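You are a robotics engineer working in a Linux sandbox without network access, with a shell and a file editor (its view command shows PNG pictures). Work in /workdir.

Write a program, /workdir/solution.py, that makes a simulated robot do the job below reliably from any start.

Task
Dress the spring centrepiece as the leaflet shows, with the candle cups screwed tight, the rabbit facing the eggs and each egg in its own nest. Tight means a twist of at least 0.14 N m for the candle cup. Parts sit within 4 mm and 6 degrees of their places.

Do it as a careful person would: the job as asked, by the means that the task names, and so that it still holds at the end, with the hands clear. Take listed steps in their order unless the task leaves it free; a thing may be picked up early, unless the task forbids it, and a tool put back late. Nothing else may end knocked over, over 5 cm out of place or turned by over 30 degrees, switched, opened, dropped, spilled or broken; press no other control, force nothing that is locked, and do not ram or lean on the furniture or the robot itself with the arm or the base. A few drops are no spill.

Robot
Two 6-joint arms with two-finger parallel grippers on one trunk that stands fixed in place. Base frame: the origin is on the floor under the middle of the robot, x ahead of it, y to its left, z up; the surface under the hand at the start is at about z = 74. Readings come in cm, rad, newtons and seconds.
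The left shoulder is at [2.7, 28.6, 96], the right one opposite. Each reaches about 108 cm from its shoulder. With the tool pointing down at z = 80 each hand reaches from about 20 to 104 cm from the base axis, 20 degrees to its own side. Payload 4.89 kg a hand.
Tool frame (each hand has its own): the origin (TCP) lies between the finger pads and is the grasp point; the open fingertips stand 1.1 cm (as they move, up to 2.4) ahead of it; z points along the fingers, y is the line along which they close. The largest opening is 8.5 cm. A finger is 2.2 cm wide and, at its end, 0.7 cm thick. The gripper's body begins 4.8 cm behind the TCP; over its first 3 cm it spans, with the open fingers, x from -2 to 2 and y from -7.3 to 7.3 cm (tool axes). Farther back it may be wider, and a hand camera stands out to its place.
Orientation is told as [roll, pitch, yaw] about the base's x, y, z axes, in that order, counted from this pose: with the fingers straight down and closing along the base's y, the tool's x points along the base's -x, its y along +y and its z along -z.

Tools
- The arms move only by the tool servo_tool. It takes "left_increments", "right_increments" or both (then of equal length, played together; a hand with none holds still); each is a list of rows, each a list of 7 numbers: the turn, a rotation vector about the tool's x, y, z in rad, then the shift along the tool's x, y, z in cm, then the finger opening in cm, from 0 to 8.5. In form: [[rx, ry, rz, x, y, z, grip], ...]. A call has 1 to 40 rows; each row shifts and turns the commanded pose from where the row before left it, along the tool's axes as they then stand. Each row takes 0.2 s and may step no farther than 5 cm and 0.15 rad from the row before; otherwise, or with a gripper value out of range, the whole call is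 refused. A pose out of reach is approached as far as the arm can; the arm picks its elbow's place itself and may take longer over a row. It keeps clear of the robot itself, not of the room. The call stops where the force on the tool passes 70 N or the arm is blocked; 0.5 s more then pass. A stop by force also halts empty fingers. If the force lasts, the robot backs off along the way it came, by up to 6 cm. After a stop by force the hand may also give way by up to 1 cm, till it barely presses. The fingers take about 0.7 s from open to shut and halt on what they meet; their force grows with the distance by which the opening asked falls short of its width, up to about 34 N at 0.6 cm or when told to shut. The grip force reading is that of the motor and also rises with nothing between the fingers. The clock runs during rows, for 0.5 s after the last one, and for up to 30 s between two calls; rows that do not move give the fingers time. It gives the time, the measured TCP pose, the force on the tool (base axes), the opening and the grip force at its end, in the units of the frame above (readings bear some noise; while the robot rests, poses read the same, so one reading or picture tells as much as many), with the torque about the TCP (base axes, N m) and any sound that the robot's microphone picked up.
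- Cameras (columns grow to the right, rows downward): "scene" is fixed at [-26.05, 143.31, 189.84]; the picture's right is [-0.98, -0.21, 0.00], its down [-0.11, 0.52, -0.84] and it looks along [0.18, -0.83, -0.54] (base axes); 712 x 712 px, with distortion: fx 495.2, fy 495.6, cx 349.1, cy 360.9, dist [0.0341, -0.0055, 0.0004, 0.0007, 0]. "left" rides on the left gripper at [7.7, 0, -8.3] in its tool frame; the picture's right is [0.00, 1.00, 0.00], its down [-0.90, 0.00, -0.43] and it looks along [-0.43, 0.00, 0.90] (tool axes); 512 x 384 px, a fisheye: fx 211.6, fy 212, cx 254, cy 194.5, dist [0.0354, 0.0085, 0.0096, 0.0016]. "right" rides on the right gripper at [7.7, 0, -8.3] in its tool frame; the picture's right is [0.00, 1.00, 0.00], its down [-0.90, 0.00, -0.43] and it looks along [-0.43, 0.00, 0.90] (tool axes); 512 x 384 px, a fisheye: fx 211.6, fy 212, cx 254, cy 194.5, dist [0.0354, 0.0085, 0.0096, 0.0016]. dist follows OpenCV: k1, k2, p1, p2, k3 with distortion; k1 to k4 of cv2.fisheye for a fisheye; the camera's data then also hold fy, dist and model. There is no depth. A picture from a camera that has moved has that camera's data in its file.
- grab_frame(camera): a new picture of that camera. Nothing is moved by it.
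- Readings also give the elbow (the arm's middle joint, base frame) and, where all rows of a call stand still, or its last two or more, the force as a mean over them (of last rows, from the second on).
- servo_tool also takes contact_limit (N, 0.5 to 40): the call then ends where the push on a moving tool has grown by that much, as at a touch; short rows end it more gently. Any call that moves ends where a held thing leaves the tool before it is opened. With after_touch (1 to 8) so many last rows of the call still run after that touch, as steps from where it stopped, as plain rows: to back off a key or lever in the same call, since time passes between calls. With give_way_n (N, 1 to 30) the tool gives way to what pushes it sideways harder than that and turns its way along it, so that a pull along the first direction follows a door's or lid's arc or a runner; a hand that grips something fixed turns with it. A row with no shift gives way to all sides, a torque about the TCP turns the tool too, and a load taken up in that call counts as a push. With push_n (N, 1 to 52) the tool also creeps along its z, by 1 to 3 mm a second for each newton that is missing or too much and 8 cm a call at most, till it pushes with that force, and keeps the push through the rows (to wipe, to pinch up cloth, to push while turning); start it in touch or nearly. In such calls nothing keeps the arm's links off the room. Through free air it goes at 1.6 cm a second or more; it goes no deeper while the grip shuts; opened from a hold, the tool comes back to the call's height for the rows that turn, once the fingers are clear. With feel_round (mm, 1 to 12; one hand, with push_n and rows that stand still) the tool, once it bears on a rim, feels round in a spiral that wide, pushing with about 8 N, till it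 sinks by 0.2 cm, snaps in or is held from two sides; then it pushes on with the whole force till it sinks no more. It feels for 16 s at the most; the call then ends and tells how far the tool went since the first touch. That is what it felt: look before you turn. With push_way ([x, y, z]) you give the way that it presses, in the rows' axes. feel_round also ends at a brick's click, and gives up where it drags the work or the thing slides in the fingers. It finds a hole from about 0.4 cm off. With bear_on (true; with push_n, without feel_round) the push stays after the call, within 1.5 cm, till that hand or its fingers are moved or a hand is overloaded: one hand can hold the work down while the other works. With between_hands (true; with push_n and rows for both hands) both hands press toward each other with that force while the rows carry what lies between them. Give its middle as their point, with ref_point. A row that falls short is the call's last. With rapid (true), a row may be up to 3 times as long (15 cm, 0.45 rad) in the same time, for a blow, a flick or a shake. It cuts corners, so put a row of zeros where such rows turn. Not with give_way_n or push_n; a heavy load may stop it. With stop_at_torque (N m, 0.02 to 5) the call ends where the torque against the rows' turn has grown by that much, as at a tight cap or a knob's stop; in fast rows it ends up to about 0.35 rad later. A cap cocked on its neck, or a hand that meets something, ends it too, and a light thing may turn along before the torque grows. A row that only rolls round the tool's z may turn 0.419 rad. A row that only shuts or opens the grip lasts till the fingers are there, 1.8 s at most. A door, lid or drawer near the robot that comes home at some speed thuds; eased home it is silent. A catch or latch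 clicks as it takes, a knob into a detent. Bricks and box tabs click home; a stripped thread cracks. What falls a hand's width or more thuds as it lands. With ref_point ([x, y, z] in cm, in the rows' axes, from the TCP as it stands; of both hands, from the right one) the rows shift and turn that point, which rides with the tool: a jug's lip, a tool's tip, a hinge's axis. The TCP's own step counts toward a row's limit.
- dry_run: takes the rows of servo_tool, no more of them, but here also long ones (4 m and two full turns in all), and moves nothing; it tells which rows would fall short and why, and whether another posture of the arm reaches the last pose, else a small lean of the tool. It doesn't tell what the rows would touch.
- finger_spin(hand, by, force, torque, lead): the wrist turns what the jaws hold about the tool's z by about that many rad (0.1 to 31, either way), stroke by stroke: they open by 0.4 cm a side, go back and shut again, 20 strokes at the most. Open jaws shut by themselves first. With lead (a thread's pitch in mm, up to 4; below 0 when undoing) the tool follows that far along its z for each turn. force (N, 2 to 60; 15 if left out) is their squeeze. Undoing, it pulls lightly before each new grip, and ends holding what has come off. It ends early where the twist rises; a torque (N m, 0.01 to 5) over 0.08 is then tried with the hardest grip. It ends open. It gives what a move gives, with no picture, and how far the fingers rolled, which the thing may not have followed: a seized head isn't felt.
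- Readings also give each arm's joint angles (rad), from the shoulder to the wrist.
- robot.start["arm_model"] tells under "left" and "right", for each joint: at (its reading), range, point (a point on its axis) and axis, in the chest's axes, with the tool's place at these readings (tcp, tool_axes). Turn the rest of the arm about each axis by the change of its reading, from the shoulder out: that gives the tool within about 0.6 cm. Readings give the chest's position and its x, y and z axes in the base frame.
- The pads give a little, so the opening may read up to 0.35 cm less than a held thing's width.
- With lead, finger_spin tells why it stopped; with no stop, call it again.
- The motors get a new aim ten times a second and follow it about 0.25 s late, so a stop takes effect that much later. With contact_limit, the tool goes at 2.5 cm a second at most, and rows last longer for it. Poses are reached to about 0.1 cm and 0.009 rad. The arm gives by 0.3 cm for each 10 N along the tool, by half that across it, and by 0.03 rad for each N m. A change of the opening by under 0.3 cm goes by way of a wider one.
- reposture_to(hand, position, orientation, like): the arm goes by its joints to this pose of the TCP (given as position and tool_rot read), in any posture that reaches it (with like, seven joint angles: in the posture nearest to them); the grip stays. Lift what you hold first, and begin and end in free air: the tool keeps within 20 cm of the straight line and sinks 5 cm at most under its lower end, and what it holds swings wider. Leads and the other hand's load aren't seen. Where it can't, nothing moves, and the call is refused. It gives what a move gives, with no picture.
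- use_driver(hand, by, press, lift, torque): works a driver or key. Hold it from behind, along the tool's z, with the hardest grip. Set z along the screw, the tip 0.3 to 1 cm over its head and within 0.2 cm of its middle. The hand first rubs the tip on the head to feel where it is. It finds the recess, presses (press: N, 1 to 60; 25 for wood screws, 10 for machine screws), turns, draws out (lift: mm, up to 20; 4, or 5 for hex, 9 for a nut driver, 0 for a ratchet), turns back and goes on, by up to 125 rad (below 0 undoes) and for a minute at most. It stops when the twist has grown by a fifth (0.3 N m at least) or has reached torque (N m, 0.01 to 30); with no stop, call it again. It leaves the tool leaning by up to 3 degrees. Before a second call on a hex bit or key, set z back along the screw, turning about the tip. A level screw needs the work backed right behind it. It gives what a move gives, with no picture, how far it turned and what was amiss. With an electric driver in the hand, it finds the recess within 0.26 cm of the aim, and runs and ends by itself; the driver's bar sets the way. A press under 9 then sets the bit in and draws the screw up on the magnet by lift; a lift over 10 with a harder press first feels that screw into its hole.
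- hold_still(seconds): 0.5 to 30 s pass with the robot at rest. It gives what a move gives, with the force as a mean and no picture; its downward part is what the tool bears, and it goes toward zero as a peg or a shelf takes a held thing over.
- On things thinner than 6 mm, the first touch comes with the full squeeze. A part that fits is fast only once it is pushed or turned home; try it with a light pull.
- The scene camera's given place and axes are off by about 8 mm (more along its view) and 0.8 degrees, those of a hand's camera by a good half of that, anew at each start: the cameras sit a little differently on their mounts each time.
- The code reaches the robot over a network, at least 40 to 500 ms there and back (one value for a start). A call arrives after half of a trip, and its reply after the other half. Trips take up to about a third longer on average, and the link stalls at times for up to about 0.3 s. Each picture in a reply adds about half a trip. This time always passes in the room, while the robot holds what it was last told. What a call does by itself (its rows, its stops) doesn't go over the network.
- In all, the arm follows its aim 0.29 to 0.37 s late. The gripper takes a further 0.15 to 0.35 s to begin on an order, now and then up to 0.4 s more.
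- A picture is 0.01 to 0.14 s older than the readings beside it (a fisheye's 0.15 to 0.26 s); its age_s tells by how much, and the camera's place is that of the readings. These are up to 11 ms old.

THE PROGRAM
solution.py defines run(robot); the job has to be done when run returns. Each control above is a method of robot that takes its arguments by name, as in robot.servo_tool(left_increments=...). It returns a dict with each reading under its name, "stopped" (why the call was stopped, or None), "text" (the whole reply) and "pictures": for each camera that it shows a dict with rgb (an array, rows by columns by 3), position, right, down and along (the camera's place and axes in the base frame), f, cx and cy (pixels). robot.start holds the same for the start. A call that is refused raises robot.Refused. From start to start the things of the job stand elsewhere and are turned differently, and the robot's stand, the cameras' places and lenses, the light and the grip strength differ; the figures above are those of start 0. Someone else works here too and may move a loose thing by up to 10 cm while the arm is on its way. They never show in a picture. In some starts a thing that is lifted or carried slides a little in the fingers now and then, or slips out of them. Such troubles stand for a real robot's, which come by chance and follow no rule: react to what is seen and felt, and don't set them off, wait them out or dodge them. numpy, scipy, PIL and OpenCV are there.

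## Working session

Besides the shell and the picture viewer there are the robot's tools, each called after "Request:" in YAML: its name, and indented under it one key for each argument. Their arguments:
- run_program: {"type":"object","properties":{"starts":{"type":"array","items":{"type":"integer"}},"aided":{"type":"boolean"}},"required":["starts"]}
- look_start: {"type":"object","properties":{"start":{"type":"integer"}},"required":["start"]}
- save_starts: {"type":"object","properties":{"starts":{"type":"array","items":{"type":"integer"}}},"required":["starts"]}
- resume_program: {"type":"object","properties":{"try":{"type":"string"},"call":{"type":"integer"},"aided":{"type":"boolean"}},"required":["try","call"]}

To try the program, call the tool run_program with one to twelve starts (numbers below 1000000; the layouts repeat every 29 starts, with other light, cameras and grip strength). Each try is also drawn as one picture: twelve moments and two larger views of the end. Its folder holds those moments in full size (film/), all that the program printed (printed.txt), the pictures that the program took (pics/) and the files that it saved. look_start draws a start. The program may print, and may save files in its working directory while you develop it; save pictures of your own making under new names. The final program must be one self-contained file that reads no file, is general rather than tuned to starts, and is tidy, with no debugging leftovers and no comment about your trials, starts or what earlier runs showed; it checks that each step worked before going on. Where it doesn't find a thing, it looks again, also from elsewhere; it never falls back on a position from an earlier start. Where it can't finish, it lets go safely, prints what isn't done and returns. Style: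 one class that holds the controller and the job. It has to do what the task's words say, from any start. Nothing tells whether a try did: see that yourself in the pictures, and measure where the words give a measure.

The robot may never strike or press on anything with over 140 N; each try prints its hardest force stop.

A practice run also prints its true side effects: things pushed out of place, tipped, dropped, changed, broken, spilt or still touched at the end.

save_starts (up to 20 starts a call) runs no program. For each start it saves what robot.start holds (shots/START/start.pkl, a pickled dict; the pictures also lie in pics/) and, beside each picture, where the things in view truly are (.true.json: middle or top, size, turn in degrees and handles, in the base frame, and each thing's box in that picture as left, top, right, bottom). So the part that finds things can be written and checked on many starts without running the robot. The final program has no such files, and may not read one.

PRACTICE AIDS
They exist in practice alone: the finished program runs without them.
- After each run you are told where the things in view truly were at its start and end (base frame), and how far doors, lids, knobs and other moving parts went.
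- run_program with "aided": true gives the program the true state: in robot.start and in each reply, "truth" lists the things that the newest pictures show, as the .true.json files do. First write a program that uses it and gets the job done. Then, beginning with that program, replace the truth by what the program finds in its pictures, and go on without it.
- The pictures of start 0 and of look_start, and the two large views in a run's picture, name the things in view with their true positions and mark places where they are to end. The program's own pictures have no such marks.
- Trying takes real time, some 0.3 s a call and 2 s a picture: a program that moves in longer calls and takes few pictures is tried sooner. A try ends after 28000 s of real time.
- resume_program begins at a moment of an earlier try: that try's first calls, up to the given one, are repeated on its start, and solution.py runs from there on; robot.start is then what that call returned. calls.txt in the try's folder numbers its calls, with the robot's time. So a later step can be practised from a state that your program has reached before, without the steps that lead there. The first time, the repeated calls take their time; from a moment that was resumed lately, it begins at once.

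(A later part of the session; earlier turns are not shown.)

View /workdir/dev/m0.png

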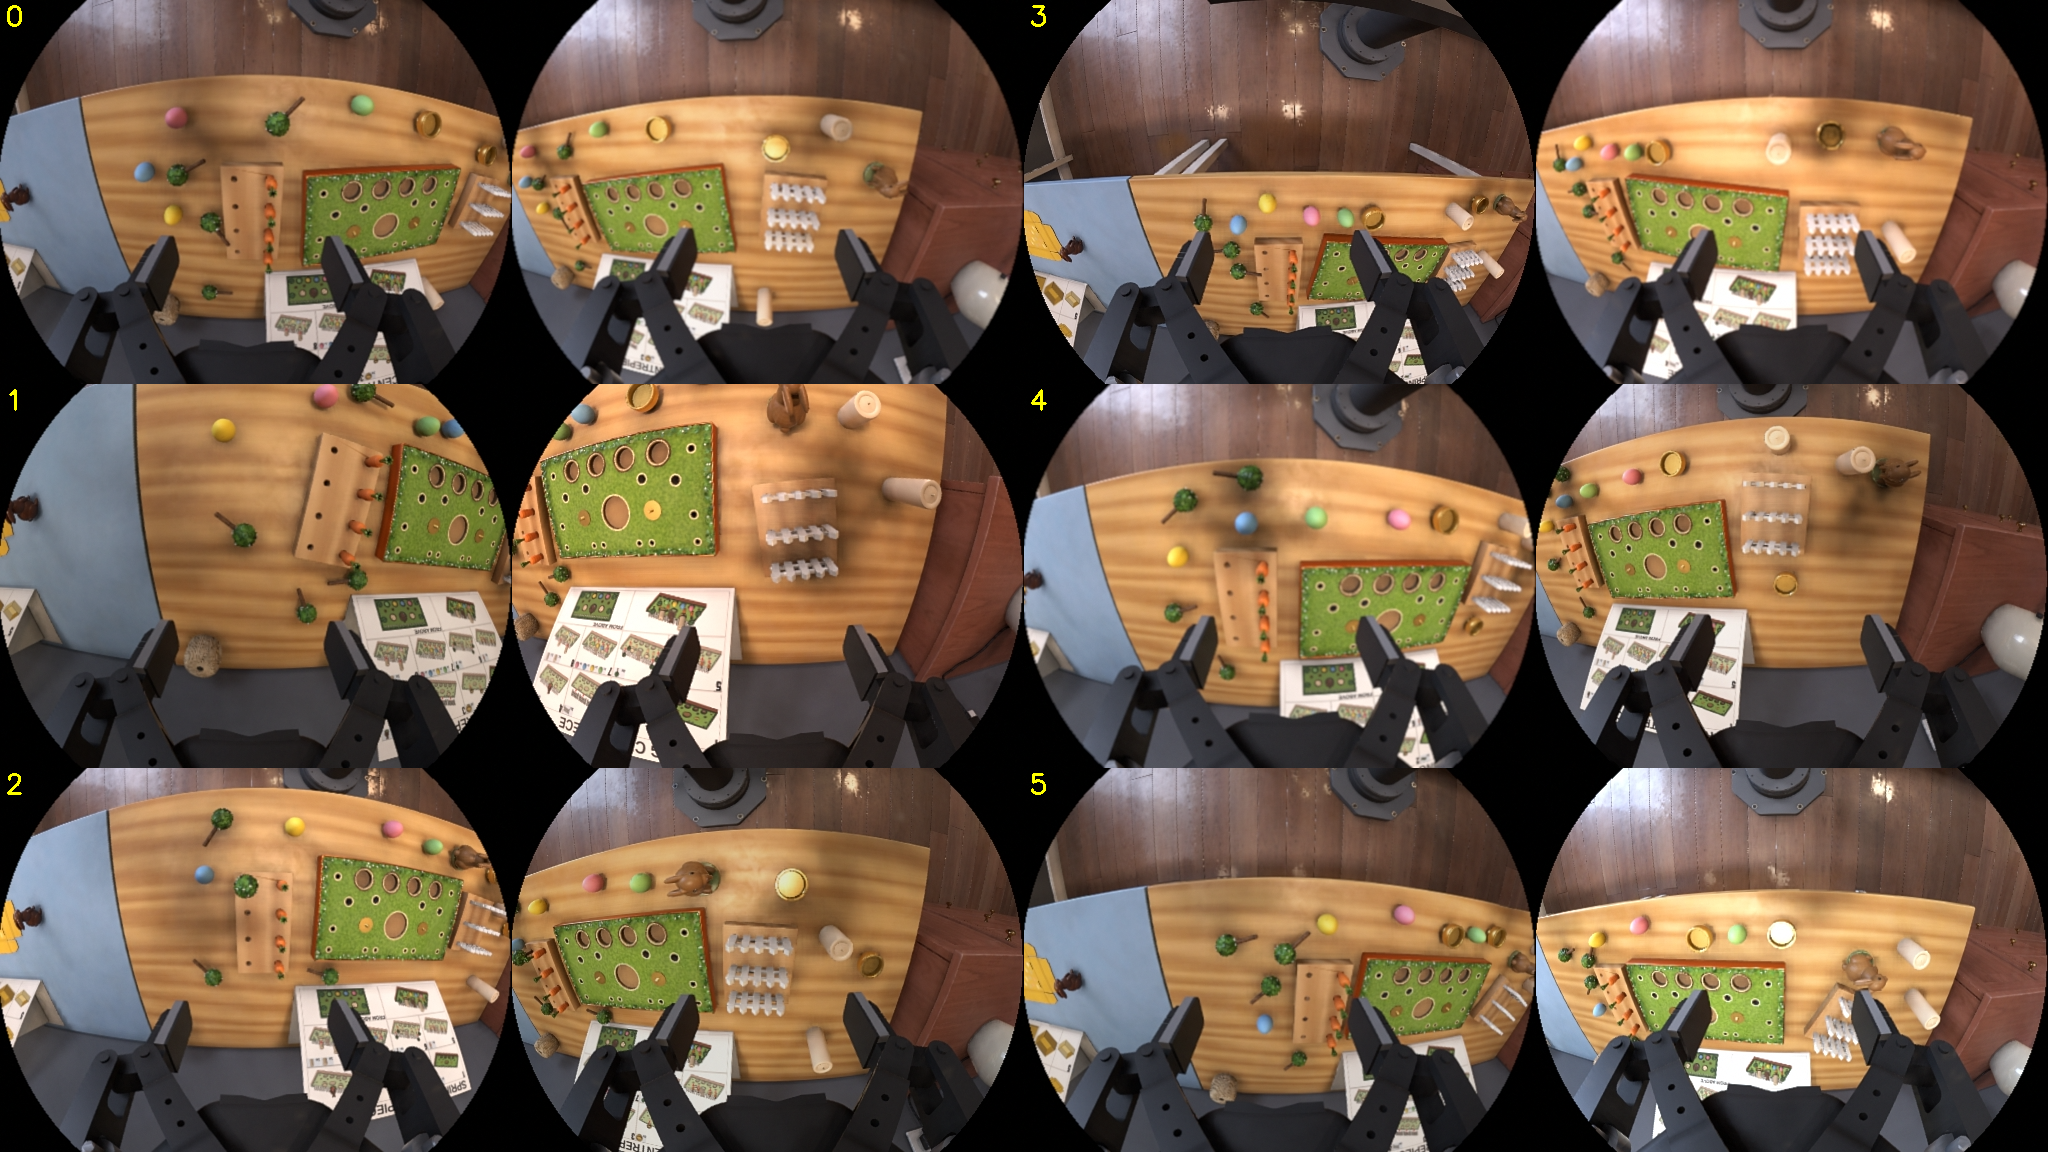

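View /workdir/dev/m6.png

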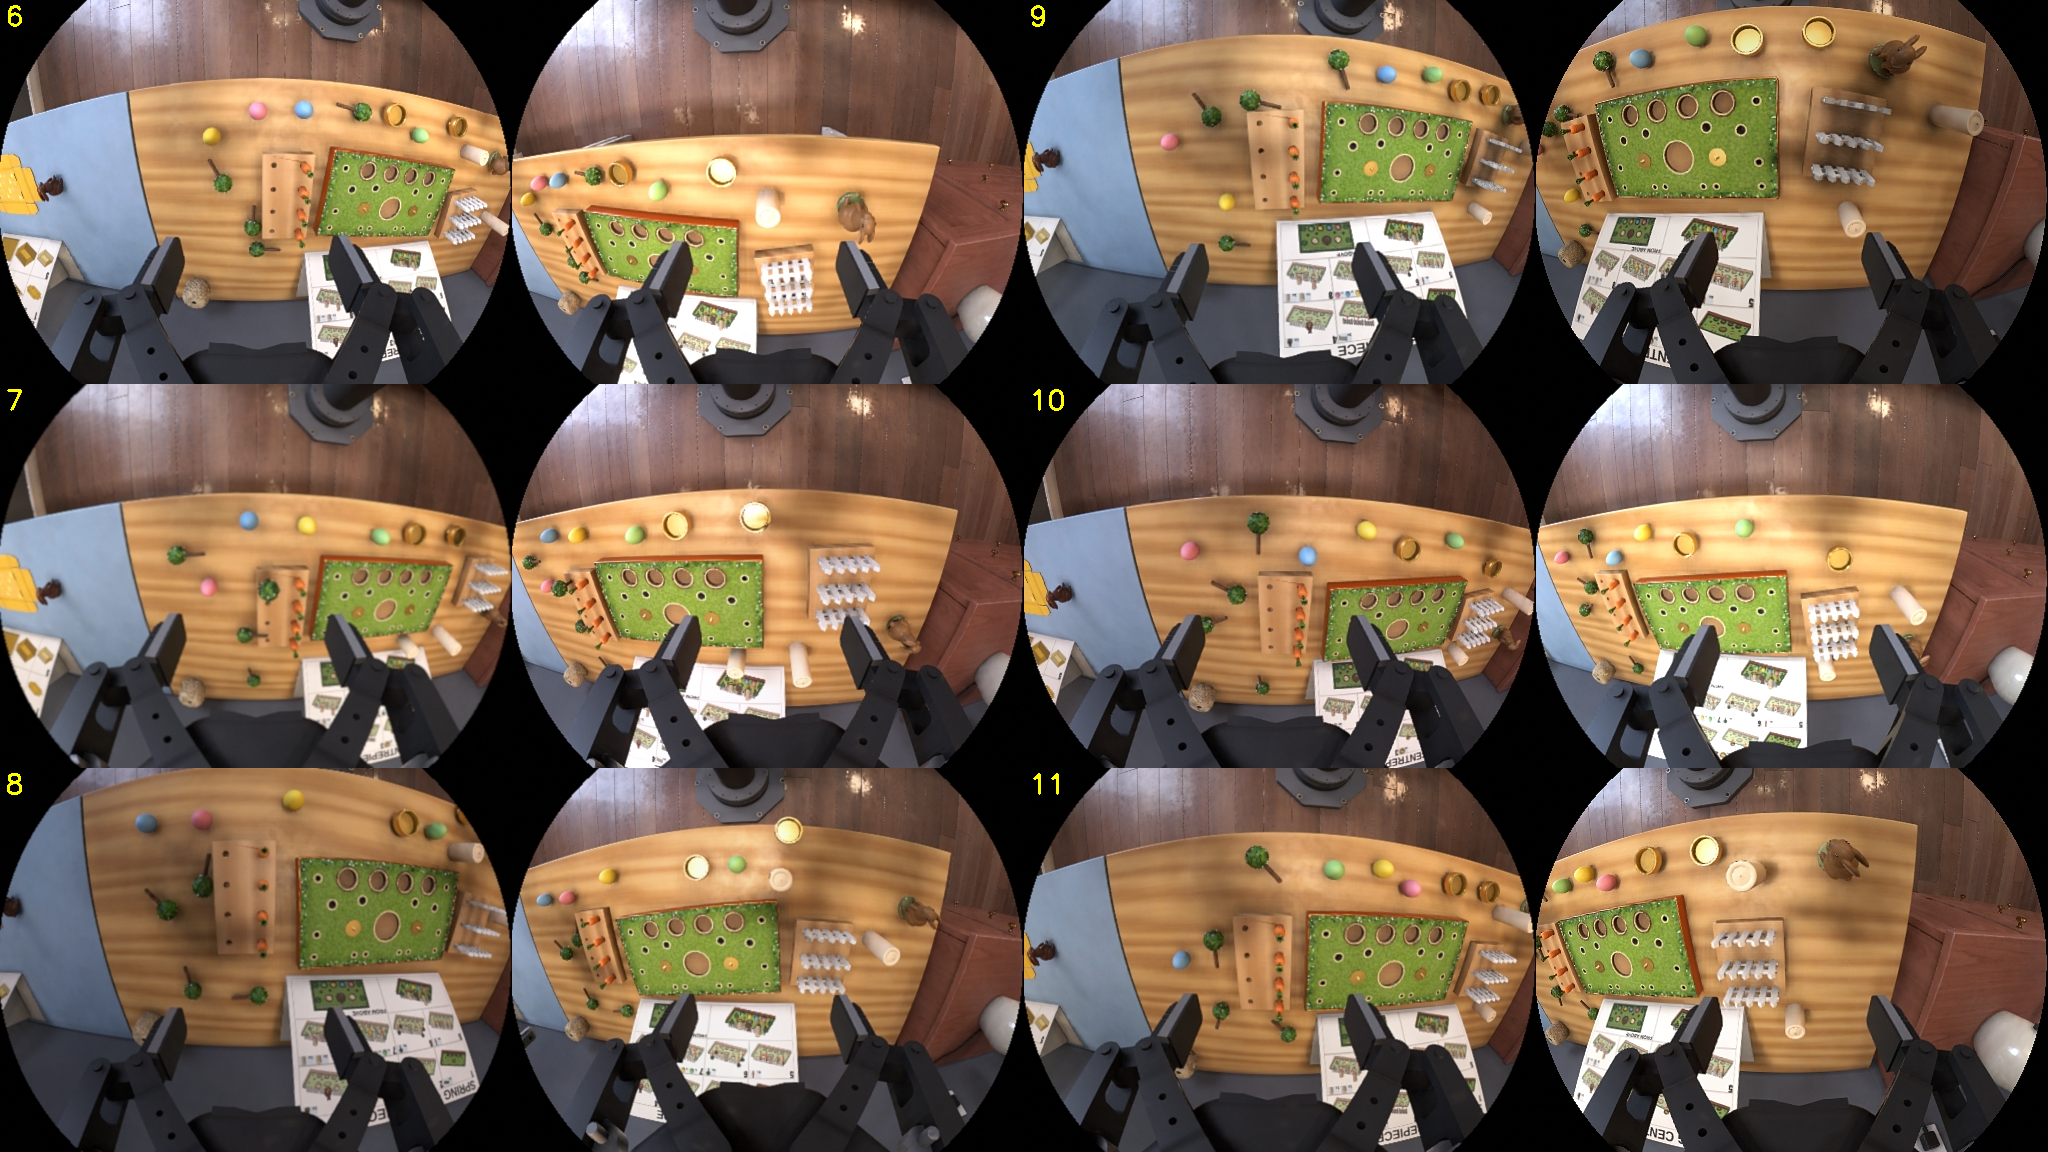

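View /workdir/dev/m12.png

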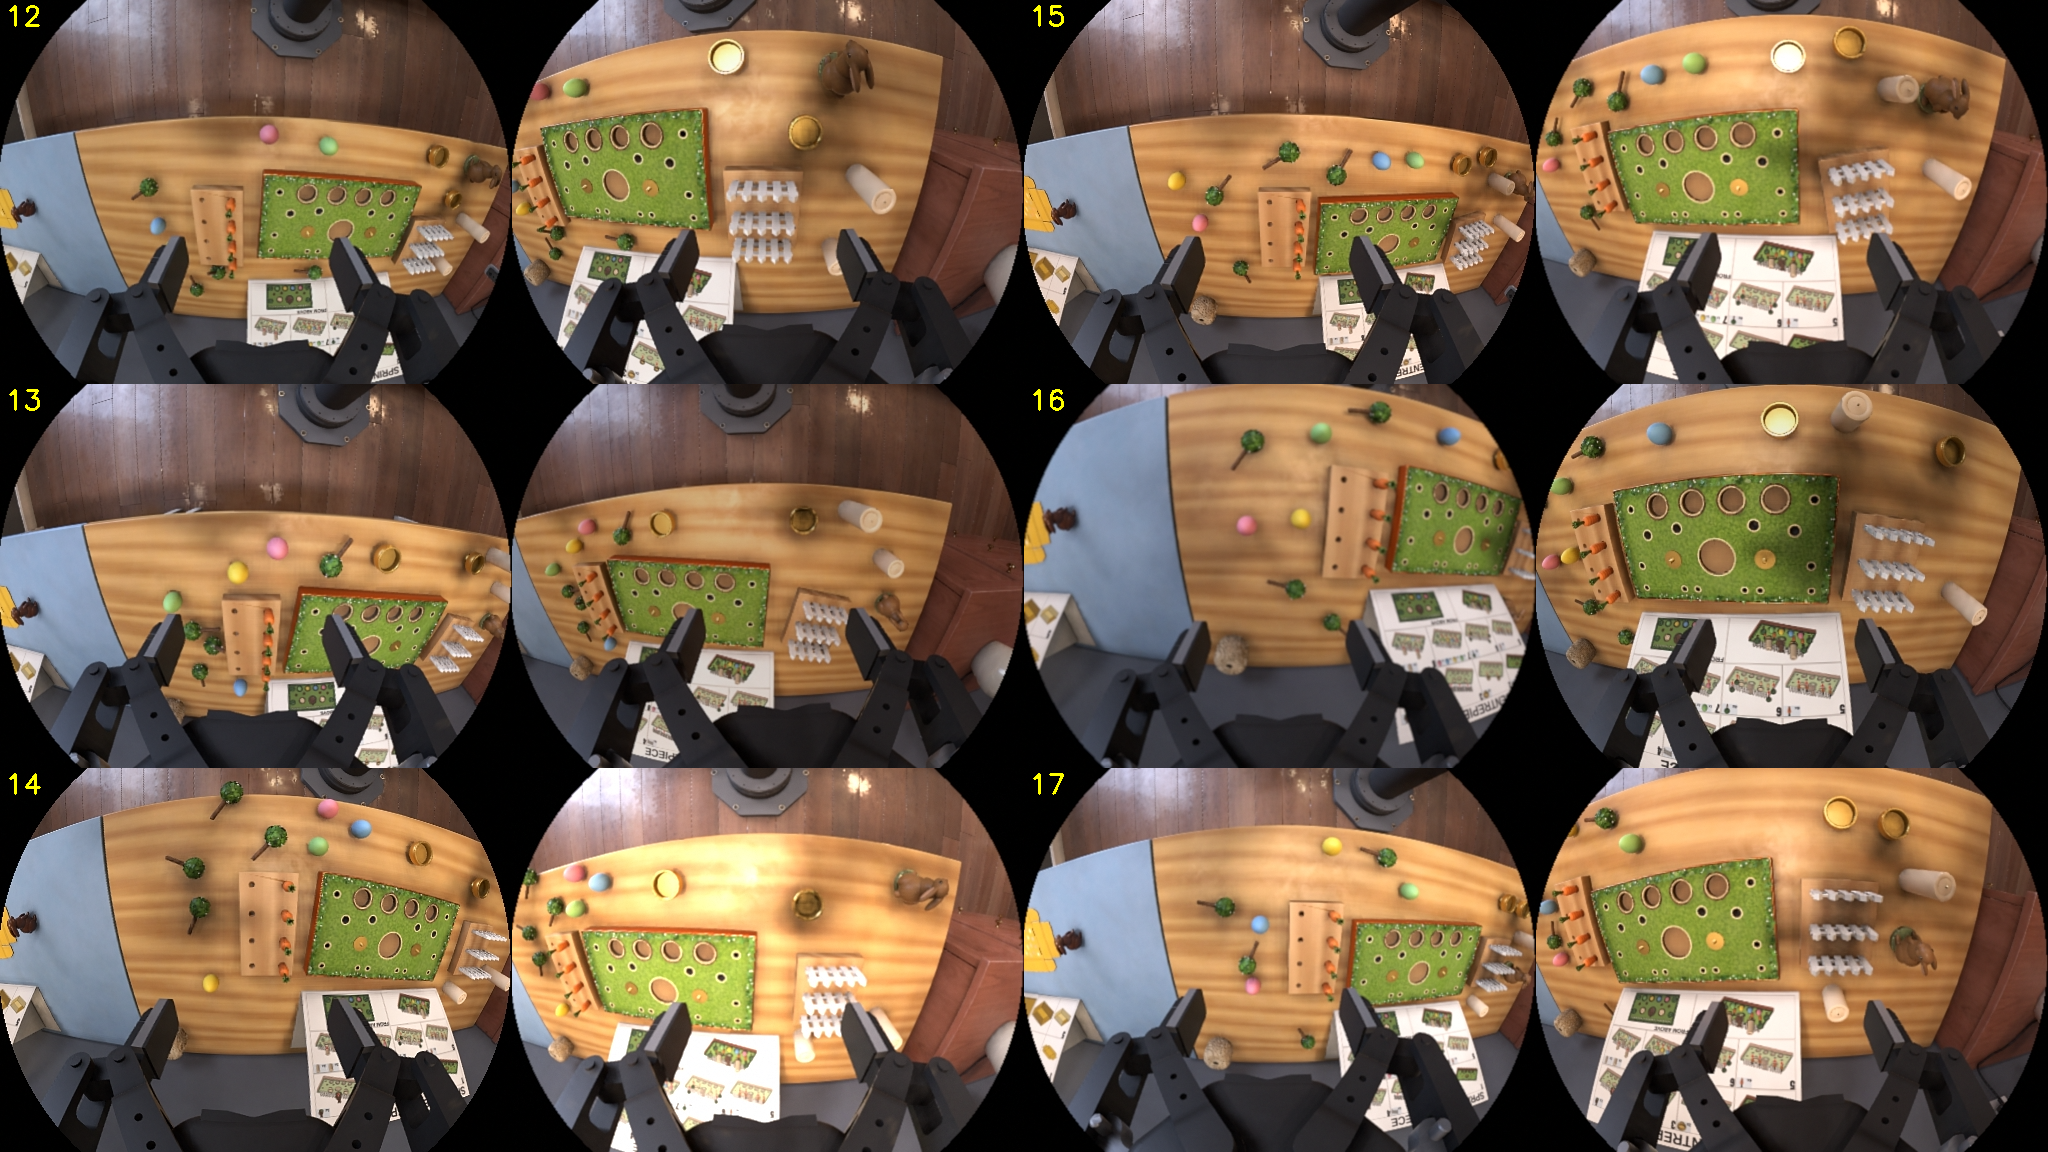

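Request:
look_start:
  start: 1

```text
t: 0.0
left_position: [68.41, 30.14, 100.69]
left_tool_rot: [0.0, 0.0, 0.0]
left_wrist_force: [0.5, -0.3, 0.3]
left_moment: [-0.02, 0.01, 0.0]
left_width: 8.51
left_grasp_force: 0.0
left_joint angles: [-0.024, 0.347, 0.0, 1.51, 1.857, 1.571, -0.026]
left_elbow: [20.67, 41.93, 136.13]
right_position: [66.44, -37.59, 100.72]
right_tool_rot: [-0.002, 0.0, 0.0]
right_wrist_force: [-0.4, 0.1, 0.4]
right_moment: [-0.04, 0.02, 0.01]
right_width: 8.55
right_grasp_force: 0.0
right_joint angles: [-0.148, 0.281, 0.0, 1.599, 1.881, 1.573, -0.148]
right_elbow: [17.67, -43.05, 136.52]
chest position: [0.0, -0.02, 96.02]
chest axes: [[1.0, -0.0004, 0.0], [0.0004, 1.0, 0.0], [0.0, 0.0, 1.0]]
pictures: runs/003_start1/pics/000_scene.png, runs/003_start1/pics/000_right.png, runs/003_start1/pics/000_left.png
```

```bash
cd /workdir; cat > dev/base.py <<'E'
import numpy as np, cv2, json, pickle
from scipy.spatial.transform import Rotation as Rot
R0=np.diag([-1.,1.,-1.])
def rpy2R(r): return Rot.from_euler('xyz',r).as_matrix()@R0
def R2rpy(R): return Rot.from_matrix(R@R0).as_euler('xyz')
class B:
    def __init__(s,robot):
        s.r=robot; s.st=dict(robot.start); s.grip={'left':8.5,'right':8.5}; s.n=0
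        for h in s.grip: s.grip[h]=min(8.5,s.st[h+'_width'])
    def upd(s,r):
        s.st.update(r); s.last=r; return r
    def pose(s,h): return np.array(s.st[h+'_position']),rpy2R(s.st[h+'_tool_rot'])
    def rows(s,h,p,R,step=4,rstep=0.12,grip=None):
        p0,Ra=s.pose(h); p=np.array(p,float)
        if grip is not None: s.grip[h]=grip
        rv=Rot.from_matrix(Ra.T@R).as_rotvec()
        n=int(max(1,np.ceil(np.linalg.norm(p-p0)/step),np.ceil(np.linalg.norm(rv)/rstep)))
        rows=[];Rc=Ra
        for i in range(n):
            rows.append([*map(float,rv/n),*map(float,Rc.T@(p-p0)/n),s.grip[h]])
            Rc=Rc@Rot.from_rotvec(rv/n).as_matrix()
        return rows
    def move(s,h,p,R=None,step=4,rstep=0.12,grip=None,**kw):
        if R is None: R=s.pose(h)[1]
        R=np.array(R,float)
        if R.shape==(3,): R=rpy2R(R)
        rows=s.rows(h,p,R,step,rstep,grip)
        for i in range(0,len(rows),40):
            r=s.upd(s.r.servo_tool(**{h+'_increments':rows[i:i+40]},**kw))
            if r['stopped']: break
        q,Q=s.pose(h)
        print('move',h,np.round(p,2),'err',np.round(q-p,2),np.round(Rot.from_matrix(Q@R.T).as_rotvec(),3),'F',r[h+'_wrist_force'],'M',r[h+'_moment'],'w',r[h+'_width'],r['stopped'],'t',r['t'],list(r.get('pictures',{})))
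        return r
    def shut(s,h,g):
        s.grip[h]=g
        r=s.upd(s.r.servo_tool(**{h+'_increments':[[0,0,0,0,0,0,g]]}))
        print('grip',g,r[h+'_width'],r[h+'_grasp_force'],r[h+'_wrist_force'],r['stopped'])
        return r
    def pic(s,c,name=None):
        r=s.r.grab_frame(camera=c); p=dict(r['pictures'][c]); s.n+=1
        p['truth']=r.get('truth'); 
        if c!='scene': p['tcp'],p['R']=s.pose(c)
        name=name or f'p{s.n:03d}'
        pickle.dump(p,open(name+'.pkl','wb')); cv2.imwrite(name+'.png',p['rgb'][...,::-1]); return p
E
cat dev/base.py > solution.py; cat >> solution.py <<'E'
def run(robot):
    b=B(robot)
    print(robot.start['truth'] if 'truth' in robot.start else None)
    bed=[t for t in robot.start['truth'] if t['name']=='moss bed'][0]
    x,y,_=bed['centre']
    r=b.move('left',[55,35,105],[0,0,0]); print(r['text'])
    r=b.move('right',[x+5,y,108],[0,0,0]); b.pic('right','bed')
    r=b.move('right',[x+8,y,112],[0,-0.5,0]); b.pic('right','leaf0')
    for i,(dx,dy,z) in enumerate([(20,8,110),(20,-8,110),(14,8,101),(14,-8,101),(12,-8,92),(12,8,92)]):
        b.move('right',[x+dx,y+dy,z],[0,-0.2,0]); b.pic('right',f'leaf{i+1}')
    b.move('right',[x,y,100],[0,0,0])
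    r=b.move('right',[x+3,y,92],[0,0.3,0]); b.pic('right','bed1')
    print(r.keys()); print(r['text'])
    print(robot.grab_frame(camera='scene').keys())
E
```

```text
(no output)
```

Request:
run_program:
  starts: [1]
  aided: true

```text
start 1: the program ran to its end; ended at 21 s after 21 calls; force stops 0; side effects: none; picture: runs/004_start1/film.png
truly, at the start (base frame, cm): moss bed middle [60.7, 3.9, 76.0], turned -92.0 degrees; picket fence middle [61.9, 34.1, 78.7], turned -83.0 degrees; picket fence middle [67.4, 34.8, 78.7], turned -83.0 degrees; picket fence middle [72.8, 35.4, 78.7], turned -83.0 degrees; wooden carrot middle [54.1, -19.8, 78.5], turned -100.0 degrees; boxwood ball middle [65.7, -40.6, 75.8], turned 141.0 degrees; wooden carrot middle [59.2, -20.7, 78.5], turned -100.0 degrees; boxwood ball middle [42.7, -18.9, 75.8], turned -15.0 degrees; wooden carrot middle [64.4, -21.6, 78.5], turned -100.0 degrees; boxwood ball middle [80.0, -28.0, 75.8], turned 113.0 degrees; wooden carrot middle [69.5, -22.5, 78.5], turned -100.0 degrees; boxwood ball middle [74.9, -20.3, 75.8], turned -172.0 degrees; wooden egg middle [44.6, -27.0, 76.4], turned 99.0 degrees; wooden egg middle [44.2, -1.7, 76.4], turned 167.0 degrees; wooden egg middle [50.7, -41.9, 76.4], turned -119.0 degrees; wooden egg middle [45.5, -8.2, 76.4], turned -89.0 degrees
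truly, at the end (base frame, cm): moss bed middle [60.7, 3.9, 76.0], turned -92.0 degrees; picket fence middle [61.9, 34.1, 78.7], turned -83.0 degrees; picket fence middle [67.4, 34.8, 78.7], turned -83.0 degrees; picket fence middle [72.8, 35.4, 78.7], turned -83.0 degrees; wooden carrot middle [54.1, -19.8, 78.5], turned -100.0 degrees; boxwood ball middle [65.7, -40.6, 75.8], turned 141.0 degrees; wooden carrot middle [59.2, -20.7, 78.5], turned -100.0 degrees; boxwood ball middle [42.7, -18.9, 75.8], turned -15.0 degrees; wooden carrot middle [64.4, -21.6, 78.5], turned -100.0 degrees; boxwood ball middle [80.0, -28.0, 75.8], turned 113.0 degrees; wooden carrot middle [69.5, -22.5, 78.5], turned -100.0 degrees; boxwood ball middle [74.9, -20.3, 75.8], turned -172.0 degrees; wooden egg middle [44.6, -27.0, 76.4], turned 99.0 degrees; wooden egg middle [44.2, -1.7, 76.4], turned 167.0 degrees; wooden egg middle [50.7, -41.9, 76.4], turned -119.0 degrees; wooden egg middle [45.5, -8.2, 76.4], turned -89.0 degrees
 0.0] w 8.55 None t 4.5 []
move right [ 68.7   3.9 112. ] err [-0.03  0.04 -0.01] [0.008 0.006 0.002] F [0.8, -0.3, 0.8] M [0.01, 0.01, 0.0] w 8.55 None t 6.4 []
move right [ 80.7  11.9 110. ] err [-2.14 -1.63  0.21] [ 0.003 -0.062 -0.001] F [0.4, -0.4, 0.1] M [0.01, -0.04, 0.01] w 8.55 None t 8.3 []
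move right [ 80.7  -4.1 110. ] err [-0.11  0.13  0.16] [ 0.003 -0.004 -0.001] F [-0.1, -0.4, -0.8] M [0.0, -0.04, -0.01] w 8.55 None t 10.0 []
move right [ 74.7  11.9 101. ] err [-0.06 -0.03 -0.12] [-0.007  0.003 -0.001] F [-0.5, -0.4, 0.8] M [-0.02, 0.01, -0.01] w 8.55 None t 11.9 []
move right [ 74.7  -4.1 101. ] err [ 0.18 -0.09  0.03] [0.003 0.001 0.001] F [1.3, 0.7, -0.1] M [0.05, -0.02, 0.03] w 8.55 None t 13.8 []
move right [72.7 -4.1 92. ] err [-0.04  0.04 -0.06] [ 0.003 -0.001  0.003] F [1.1, 0.7, -0.2] M [0.0, 0.01, 0.0] w 8.55 None t 15.5 []
move right [72.7 11.9 92. ] err [ 0.05 -0.05  0.  ] [-0.007  0.003  0.002] F [-0.7, 0.4, -0.4] M [-0.06, 0.02, 0.05] w 8.55 None t 17.2 []
move right [ 60.7   3.9 100. ] err [-0.04 -0.01 -0.06] [0.007 0.    0.   ] F [-0.9, 0.1, 0.5] M [0.02, -0.01, 0.0] w 8.55 None t 19.3 []
move right [63.7  3.9 92. ] err [-0.13  0.   -0.06] [-0.002 -0.     0.001] F [-0.6, 0.0, -0.9] M [0.03, 0.0, -0.01] w 8.55 None t 20.7 []
dict_keys(['stopped', 'text', 't', 'left_position', 'left_tool_rot', 'left_wrist_force', 'left_moment', 'left_width', 'left_grasp_force', 'left_joint angles', 'left_elbow', 'right_position', 'right_tool_rot', 'right_wrist_force', 'right_moment', 'right_width', 'right_grasp_force', 'right_joint angles', 'right_elbow', "right joints allow a turn about the tool's z of", 'chest position', 'chest axes', 'truth', 'pictures'])
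t: 20.7
left_position: [55.02, 34.96, 105.0]
left_tool_rot: [-0.001, 0.0, 0.0]
left_wrist_force: [0.3, 0.5, -0.4]
left_moment: [-0.02, 0.01, -0.01]
left_width: 8.51
left_grasp_force: 0.0
left_joint angles: [-0.131, -0.01, 0.0, 1.82, 1.81, 1.571, -0.133]
left_elbow: [5.62, 41.5, 138.45]
right_position: [63.57, 3.9, 91.94]
right_tool_rot: [-0.002, 0.3, 0.0]
right_wrist_force: [-0.6, 0.0, -0.9]
right_moment: [0.03, 0.0, -0.01]
right_width: 8.55
right_grasp_force: 0.1
right_joint angles: [0.447, 0.792, 0.0, 0.986, 1.504, 1.443, 0.429]
right_elbow: [32.96, -28.21, 125.74]
right joints allow a turn about the tool's z of: [2.618, -3.491]
chest position: [0.01, -0.02, 96.02]
chest axes: [[1.0, 0.0, 0.0], [0.0, 1.0, 0.0], [0.0, 0.0, 1.0]]
dict_keys(['stopped', 'text', 'taken', 'truth', 'pictures'])
```

```bash
cd /workdir; ls runs/004_start1 runs/004_start1/pics; head -c 1500 runs/004_start1/printed.txt; cat runs/004_start1/calls.txt | head -30
cat > dev/cam.py <<'E'
import numpy as np, cv2, pickle
def project(p,P):
    P=np.asarray(P,float); d=P-np.asarray(p['position'])
    x,y,z=d@np.asarray(p['right']),d@np.asarray(p['down']),d@np.asarray(p['along'])
    r=np.hypot(x,y)+1e-12; th=np.arctan2(r,z); k=p['dist']; t2=th*th
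    td=th*(1+t2*(k[0]+t2*(k[1]+t2*(k[2]+t2*k[3]))))
    return np.stack([p['cx']+p['f']*td*x/r,p['cy']+p['fy']*td*y/r],-1)
def rays(p,uv):
    uv=np.asarray(uv,float); a=(uv[...,0]-p['cx'])/p['f']; b=(uv[...,1]-p['cy'])/p['fy']
    td=np.hypot(a,b)+1e-12; th=td.copy(); k=p['dist']
    for _ in range(12):
        t2=th*th; th=th-(th*(1+t2*(k[0]+t2*(k[1]+t2*(k[2]+t2*k[3]))))-td)/(1+t2*(3*k[0]+t2*(5*k[1]+t2*(7*k[2]+t2*9*k[3]))))
    s=np.sin(th)/td
    return (a*s)[...,None]*np.asarray(p['right'])+(b*s)[...,None]*np.asarray(p['down'])+np.cos(th)[...,None]*np.asarray(p['along'])
def onz(p,uv,z):
    d=rays(p,uv); c=np.asarray(p['position']); return c+d*((z-c[2])/d[...,2])[...,None]
def plane(p,o,eu,ev,w,h,res):
    u,v=np.meshgrid(np.arange(int(w*res))/res,np.arange(int(h*res))/res)
    uv=project(p,np.asarray(o)+u[...,None]*np.asarray(eu)+v[...,None]*np.asarray(ev)).astype(np.float32)
    return cv2.remap(p['rgb'],uv[...,0],uv[...,1],cv2.INTER_CUBIC)
def pinhole(p,target,fov,size=800,up=(0,0,1)):
    c=np.asarray(p['position']); a=np.asarray(target,float)-c; D=np.linalg.norm(a); a/=D
    r=np.cross(a,up); r/=np.linalg.norm(r); d=np.cross(a,r)
    return plane(p,np.asarray(target)-r*fov/2-d*fov/2,r,d,fov,fov,size/fov)
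def load(f): return pickle.load(open(f,'rb'))
def save(f,im): cv2.imwrite(f,im[...,::-1] if im.ndim==3 else im)
E
python3 -c "
import cv2,numpy as np
ims=[cv2.imread(f'runs/004_start1/leaf{i}.png')[::-1,::-1] for i in range(1,7)]
cv2.imwrite('dev/a.png',cv2.resize(np.vstack([np.hstack(ims[i:i+2]) for i in (0,2,4)]),None,fx=1.5,fy=1.5,interpolation=cv2.INTER_CUBIC))"
```

```text
runs/004_start1:
bed.pkl
bed.png
bed1.pkl
bed1.png
calls.txt
film
film.png
leaf0.pkl
leaf0.png
leaf1.pkl
leaf1.png
leaf2.pkl
leaf2.png
leaf3.pkl
leaf3.png
leaf4.pkl
leaf4.png
leaf5.pkl
leaf5.png
leaf6.pkl
leaf6.png
pics
printed.txt
solution.py

runs/004_start1/pics:
000_left.json
000_left.png
000_right.json
000_right.png
000_scene.json
000_scene.png
003_right.json
003_right.png
006_right.json
006_right.png
008_right.json
008_right.png
010_right.json
010_right.png
013_right.json
013_right.png
015_right.json
015_right.png
017_right.json
017_right.png
020_right.json
020_right.png
023_right.json
023_right.png
024_scene.json
024_scene.png
[{'name': 'moss bed', 'centre': [60.7, 3.9, 76.0], 'size': [36.6, 20.6, 4.1], 'yaw': -92.0, 'tilt': 0, 'foot_top_z': [74.0, 78.1]}, {'name': 'picket fence', 'centre': [61.9, 34.1, 78.7], 'size': [10.0, 0.8, 7.4], 'yaw': -83.0, 'tilt': 0, 'foot_top_z': [75.0, 82.4]}, {'name': 'picket fence', 'centre': [67.4, 34.8, 78.7], 'size': [10.0, 0.8, 7.4], 'yaw': -83.0, 'tilt': 0, 'foot_top_z': [75.0, 82.4]}, {'name': 'picket fence', 'centre': [72.8, 35.4, 78.7], 'size': [10.0, 0.8, 7.4], 'yaw': -83.0, 'tilt': 0, 'foot_top_z': [75.0, 82.4]}, {'name': 'wooden carrot', 'centre': [54.1, -19.8, 78.5], 'size': [1.8, 1.8, 7.5], 'yaw': -100.0, 'tilt': 0, 'foot_top_z': [74.8, 82.3]}, {'name': 'boxwood ball', 'centre': [65.7, -40.6, 75.8], 'size': [3.6, 3.6, 7.6], 'yaw': 141.0, 'tilt':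 90, 'foot_top_z': [74.0, 77.6]}, {'name': 'wooden carrot', 'centre': [59.2, -20.7, 78.5], 'size': [1.8, 1.8, 7.5], 'yaw': -100.0, 'tilt': 0, 'foot_top_z': [74.8, 82.3]}, {'name': 'boxwood ball', 'centre': [42.7, -18.9, 75.8], 'size': [3.6, 3.6, 7.6], 'yaw': -15.0, 'tilt': 90, 'foot_top_z': [74.0, 77.6]}, {'name': 'wooden carrot', 'centre': [64.4, -21.6, 78.5], 'size': [1.8, 1.8, 7.5], 'yaw': -100.0, 'tilt': 0, 'foot_top_z': [74.8, 82.3]}, {'name': 'boxwood ball', 'centre': [80.0, -28.0, 75.8], 'size': [3.6, 3.6, 7.6], 'yaw': 113.0, 'tilt': 90, 'foot_top_z': [74.0, 77.6]}, {'name': 'wooden carrot', 'centre': [69.5, -22.5, 78.5], 'size': [1.8, 1.8, 7.5], 'yaw': -100.0, 'tilt': 0, 'foot_top_z': [74.8, 82.3]}, {'name'1 1.6 s servo_tool
2 4.5 s servo_tool
3 4.6 s grab_frame
4 6.4 s servo_tool
5 6.5 s grab_frame
6 8.3 s servo_tool
7 8.4 s grab_frame
8 10.0 s servo_tool
9 10.1 s grab_frame
10 11.9 s servo_tool
11 12.1 s grab_frame
12 13.8 s servo_tool
13 13.9 s grab_frame
14 15.5 s servo_tool
15 15.6 s grab_frame
16 17.2 s servo_tool
17 17.3 s grab_frame
18 19.3 s servo_tool
19 20.7 s servo_tool
20 20.9 s grab_frame
21 21.1 s grab_frame
```

View /workdir/dev/a.png

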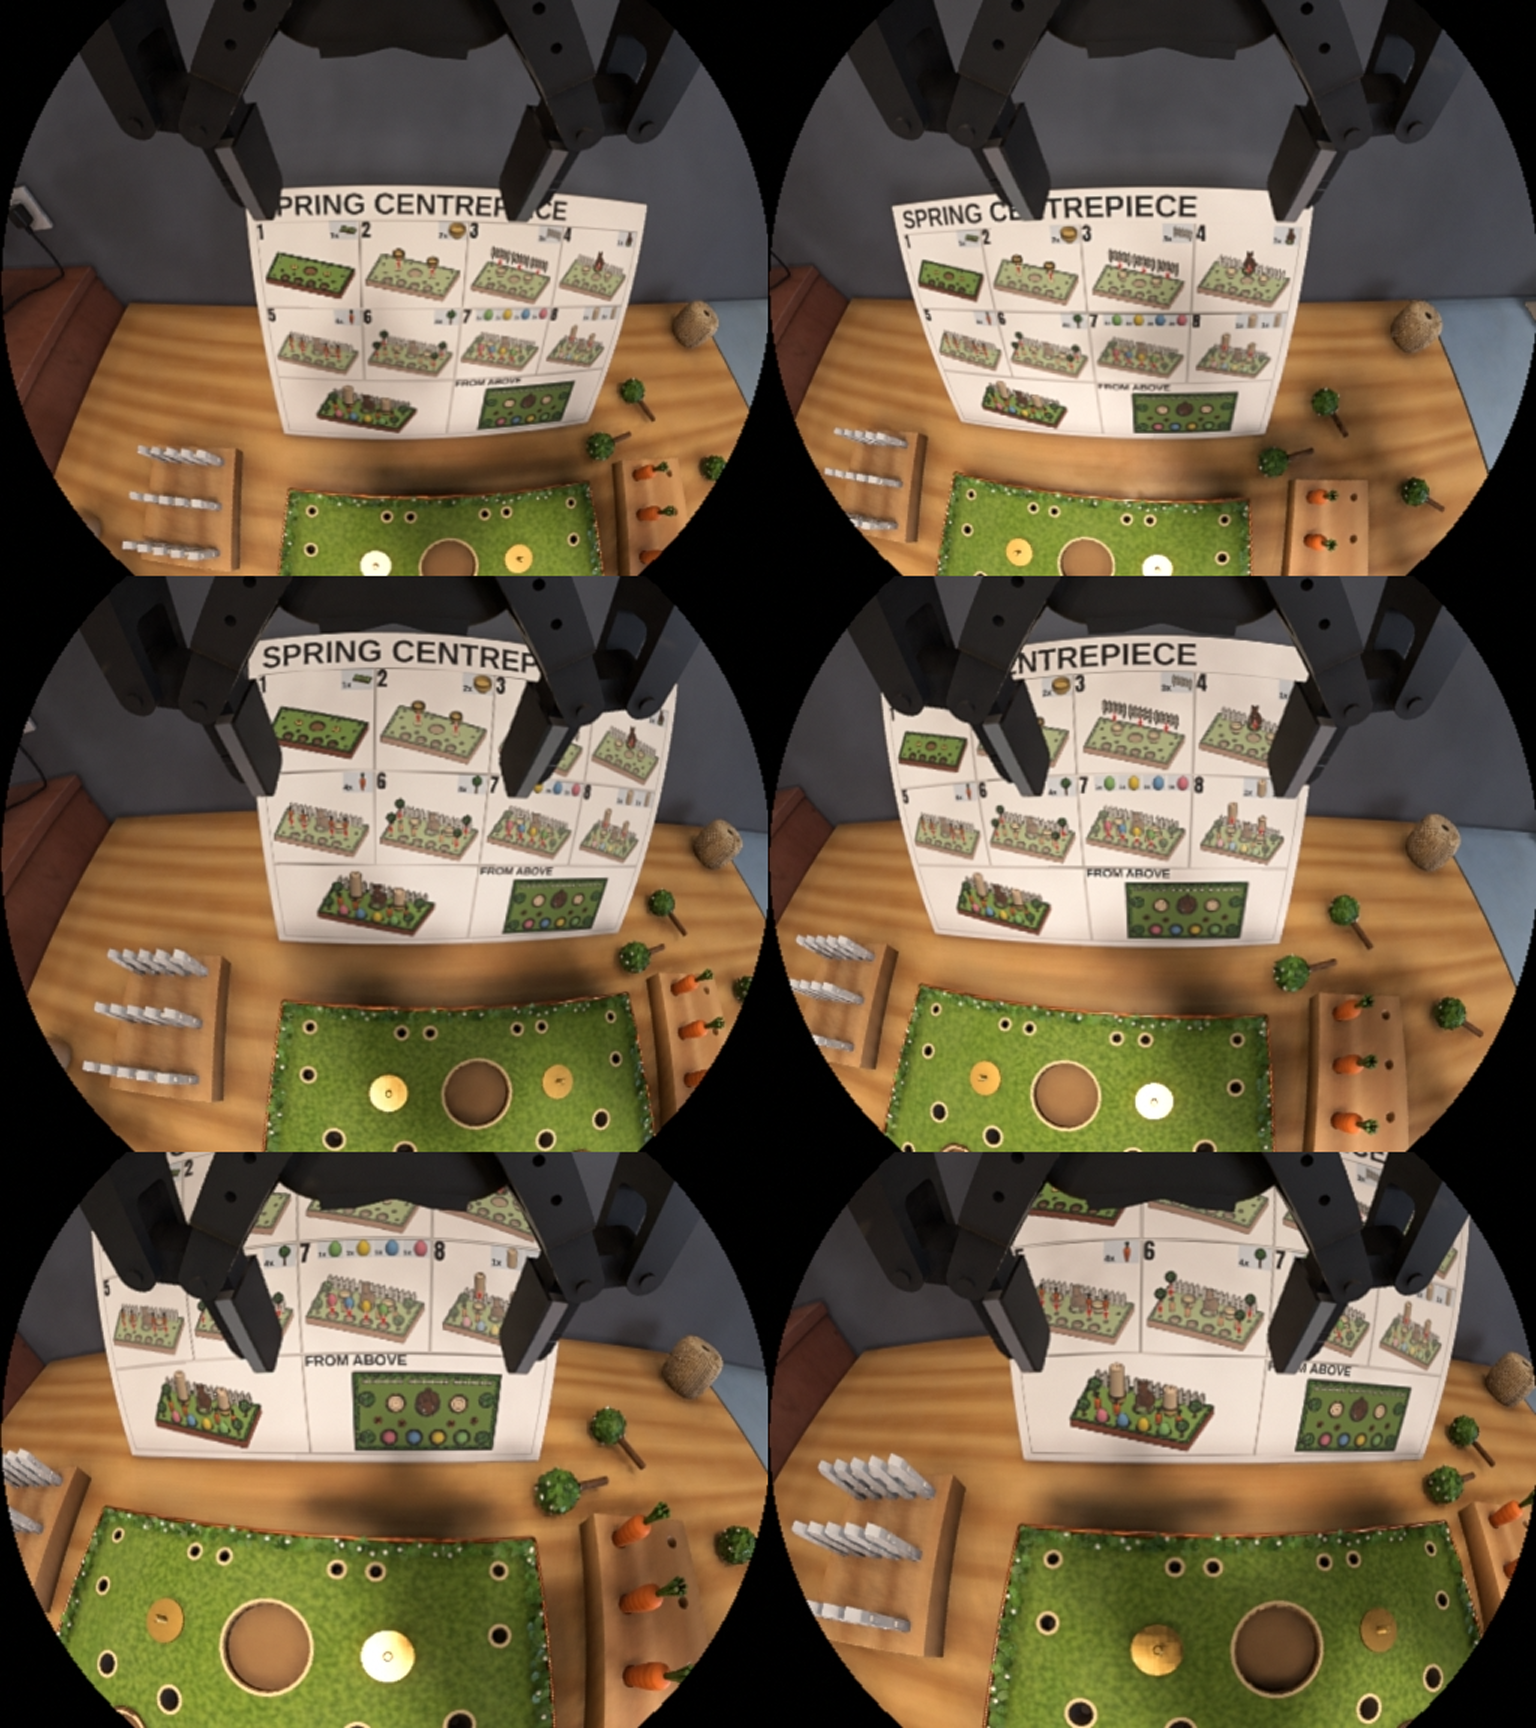

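```bash
cd /workdir/dev; python3 - <<'E'
from cam import *
import json
d='../runs/004_start1/'
a=cv2.imread(d+'leaf6.png')[::-1,::-1][40:220,150:470]; b=cv2.imread(d+'leaf5.png')[::-1,::-1][40:220,80:400]
cv2.imwrite('a.png',cv2.resize(np.vstack([a,b]),None,fx=4,fy=4,interpolation=cv2.INTER_LANCZOS4))
tiles=[]
for s in range(29):
    st=load(f'../shots/{s}/start.pkl')
    bed=[t for t in json.load(open(f'../shots/{s}/pics/000_right.true.json'))['things'] if t['name']=='moss bed'][0]
    x,y,_=bed['centre']
    r=[cv2.resize(plane(st['pictures'][c],[x+32,y+22,86],[0,-1,0],[-.77,0,-.64],44,24,5),(220,120)) for c in ('left','right')]
    t=np.hstack(r); cv2.putText(t,str(s),(2,15),0,.5,(255,0,0),2); tiles.append(t)
tiles+= [tiles[0]*0]*3
save('b.png',np.vstack([np.hstack(tiles[i:i+4]) for i in range(0,32,4)]))
E
```

```text
(no output)
```

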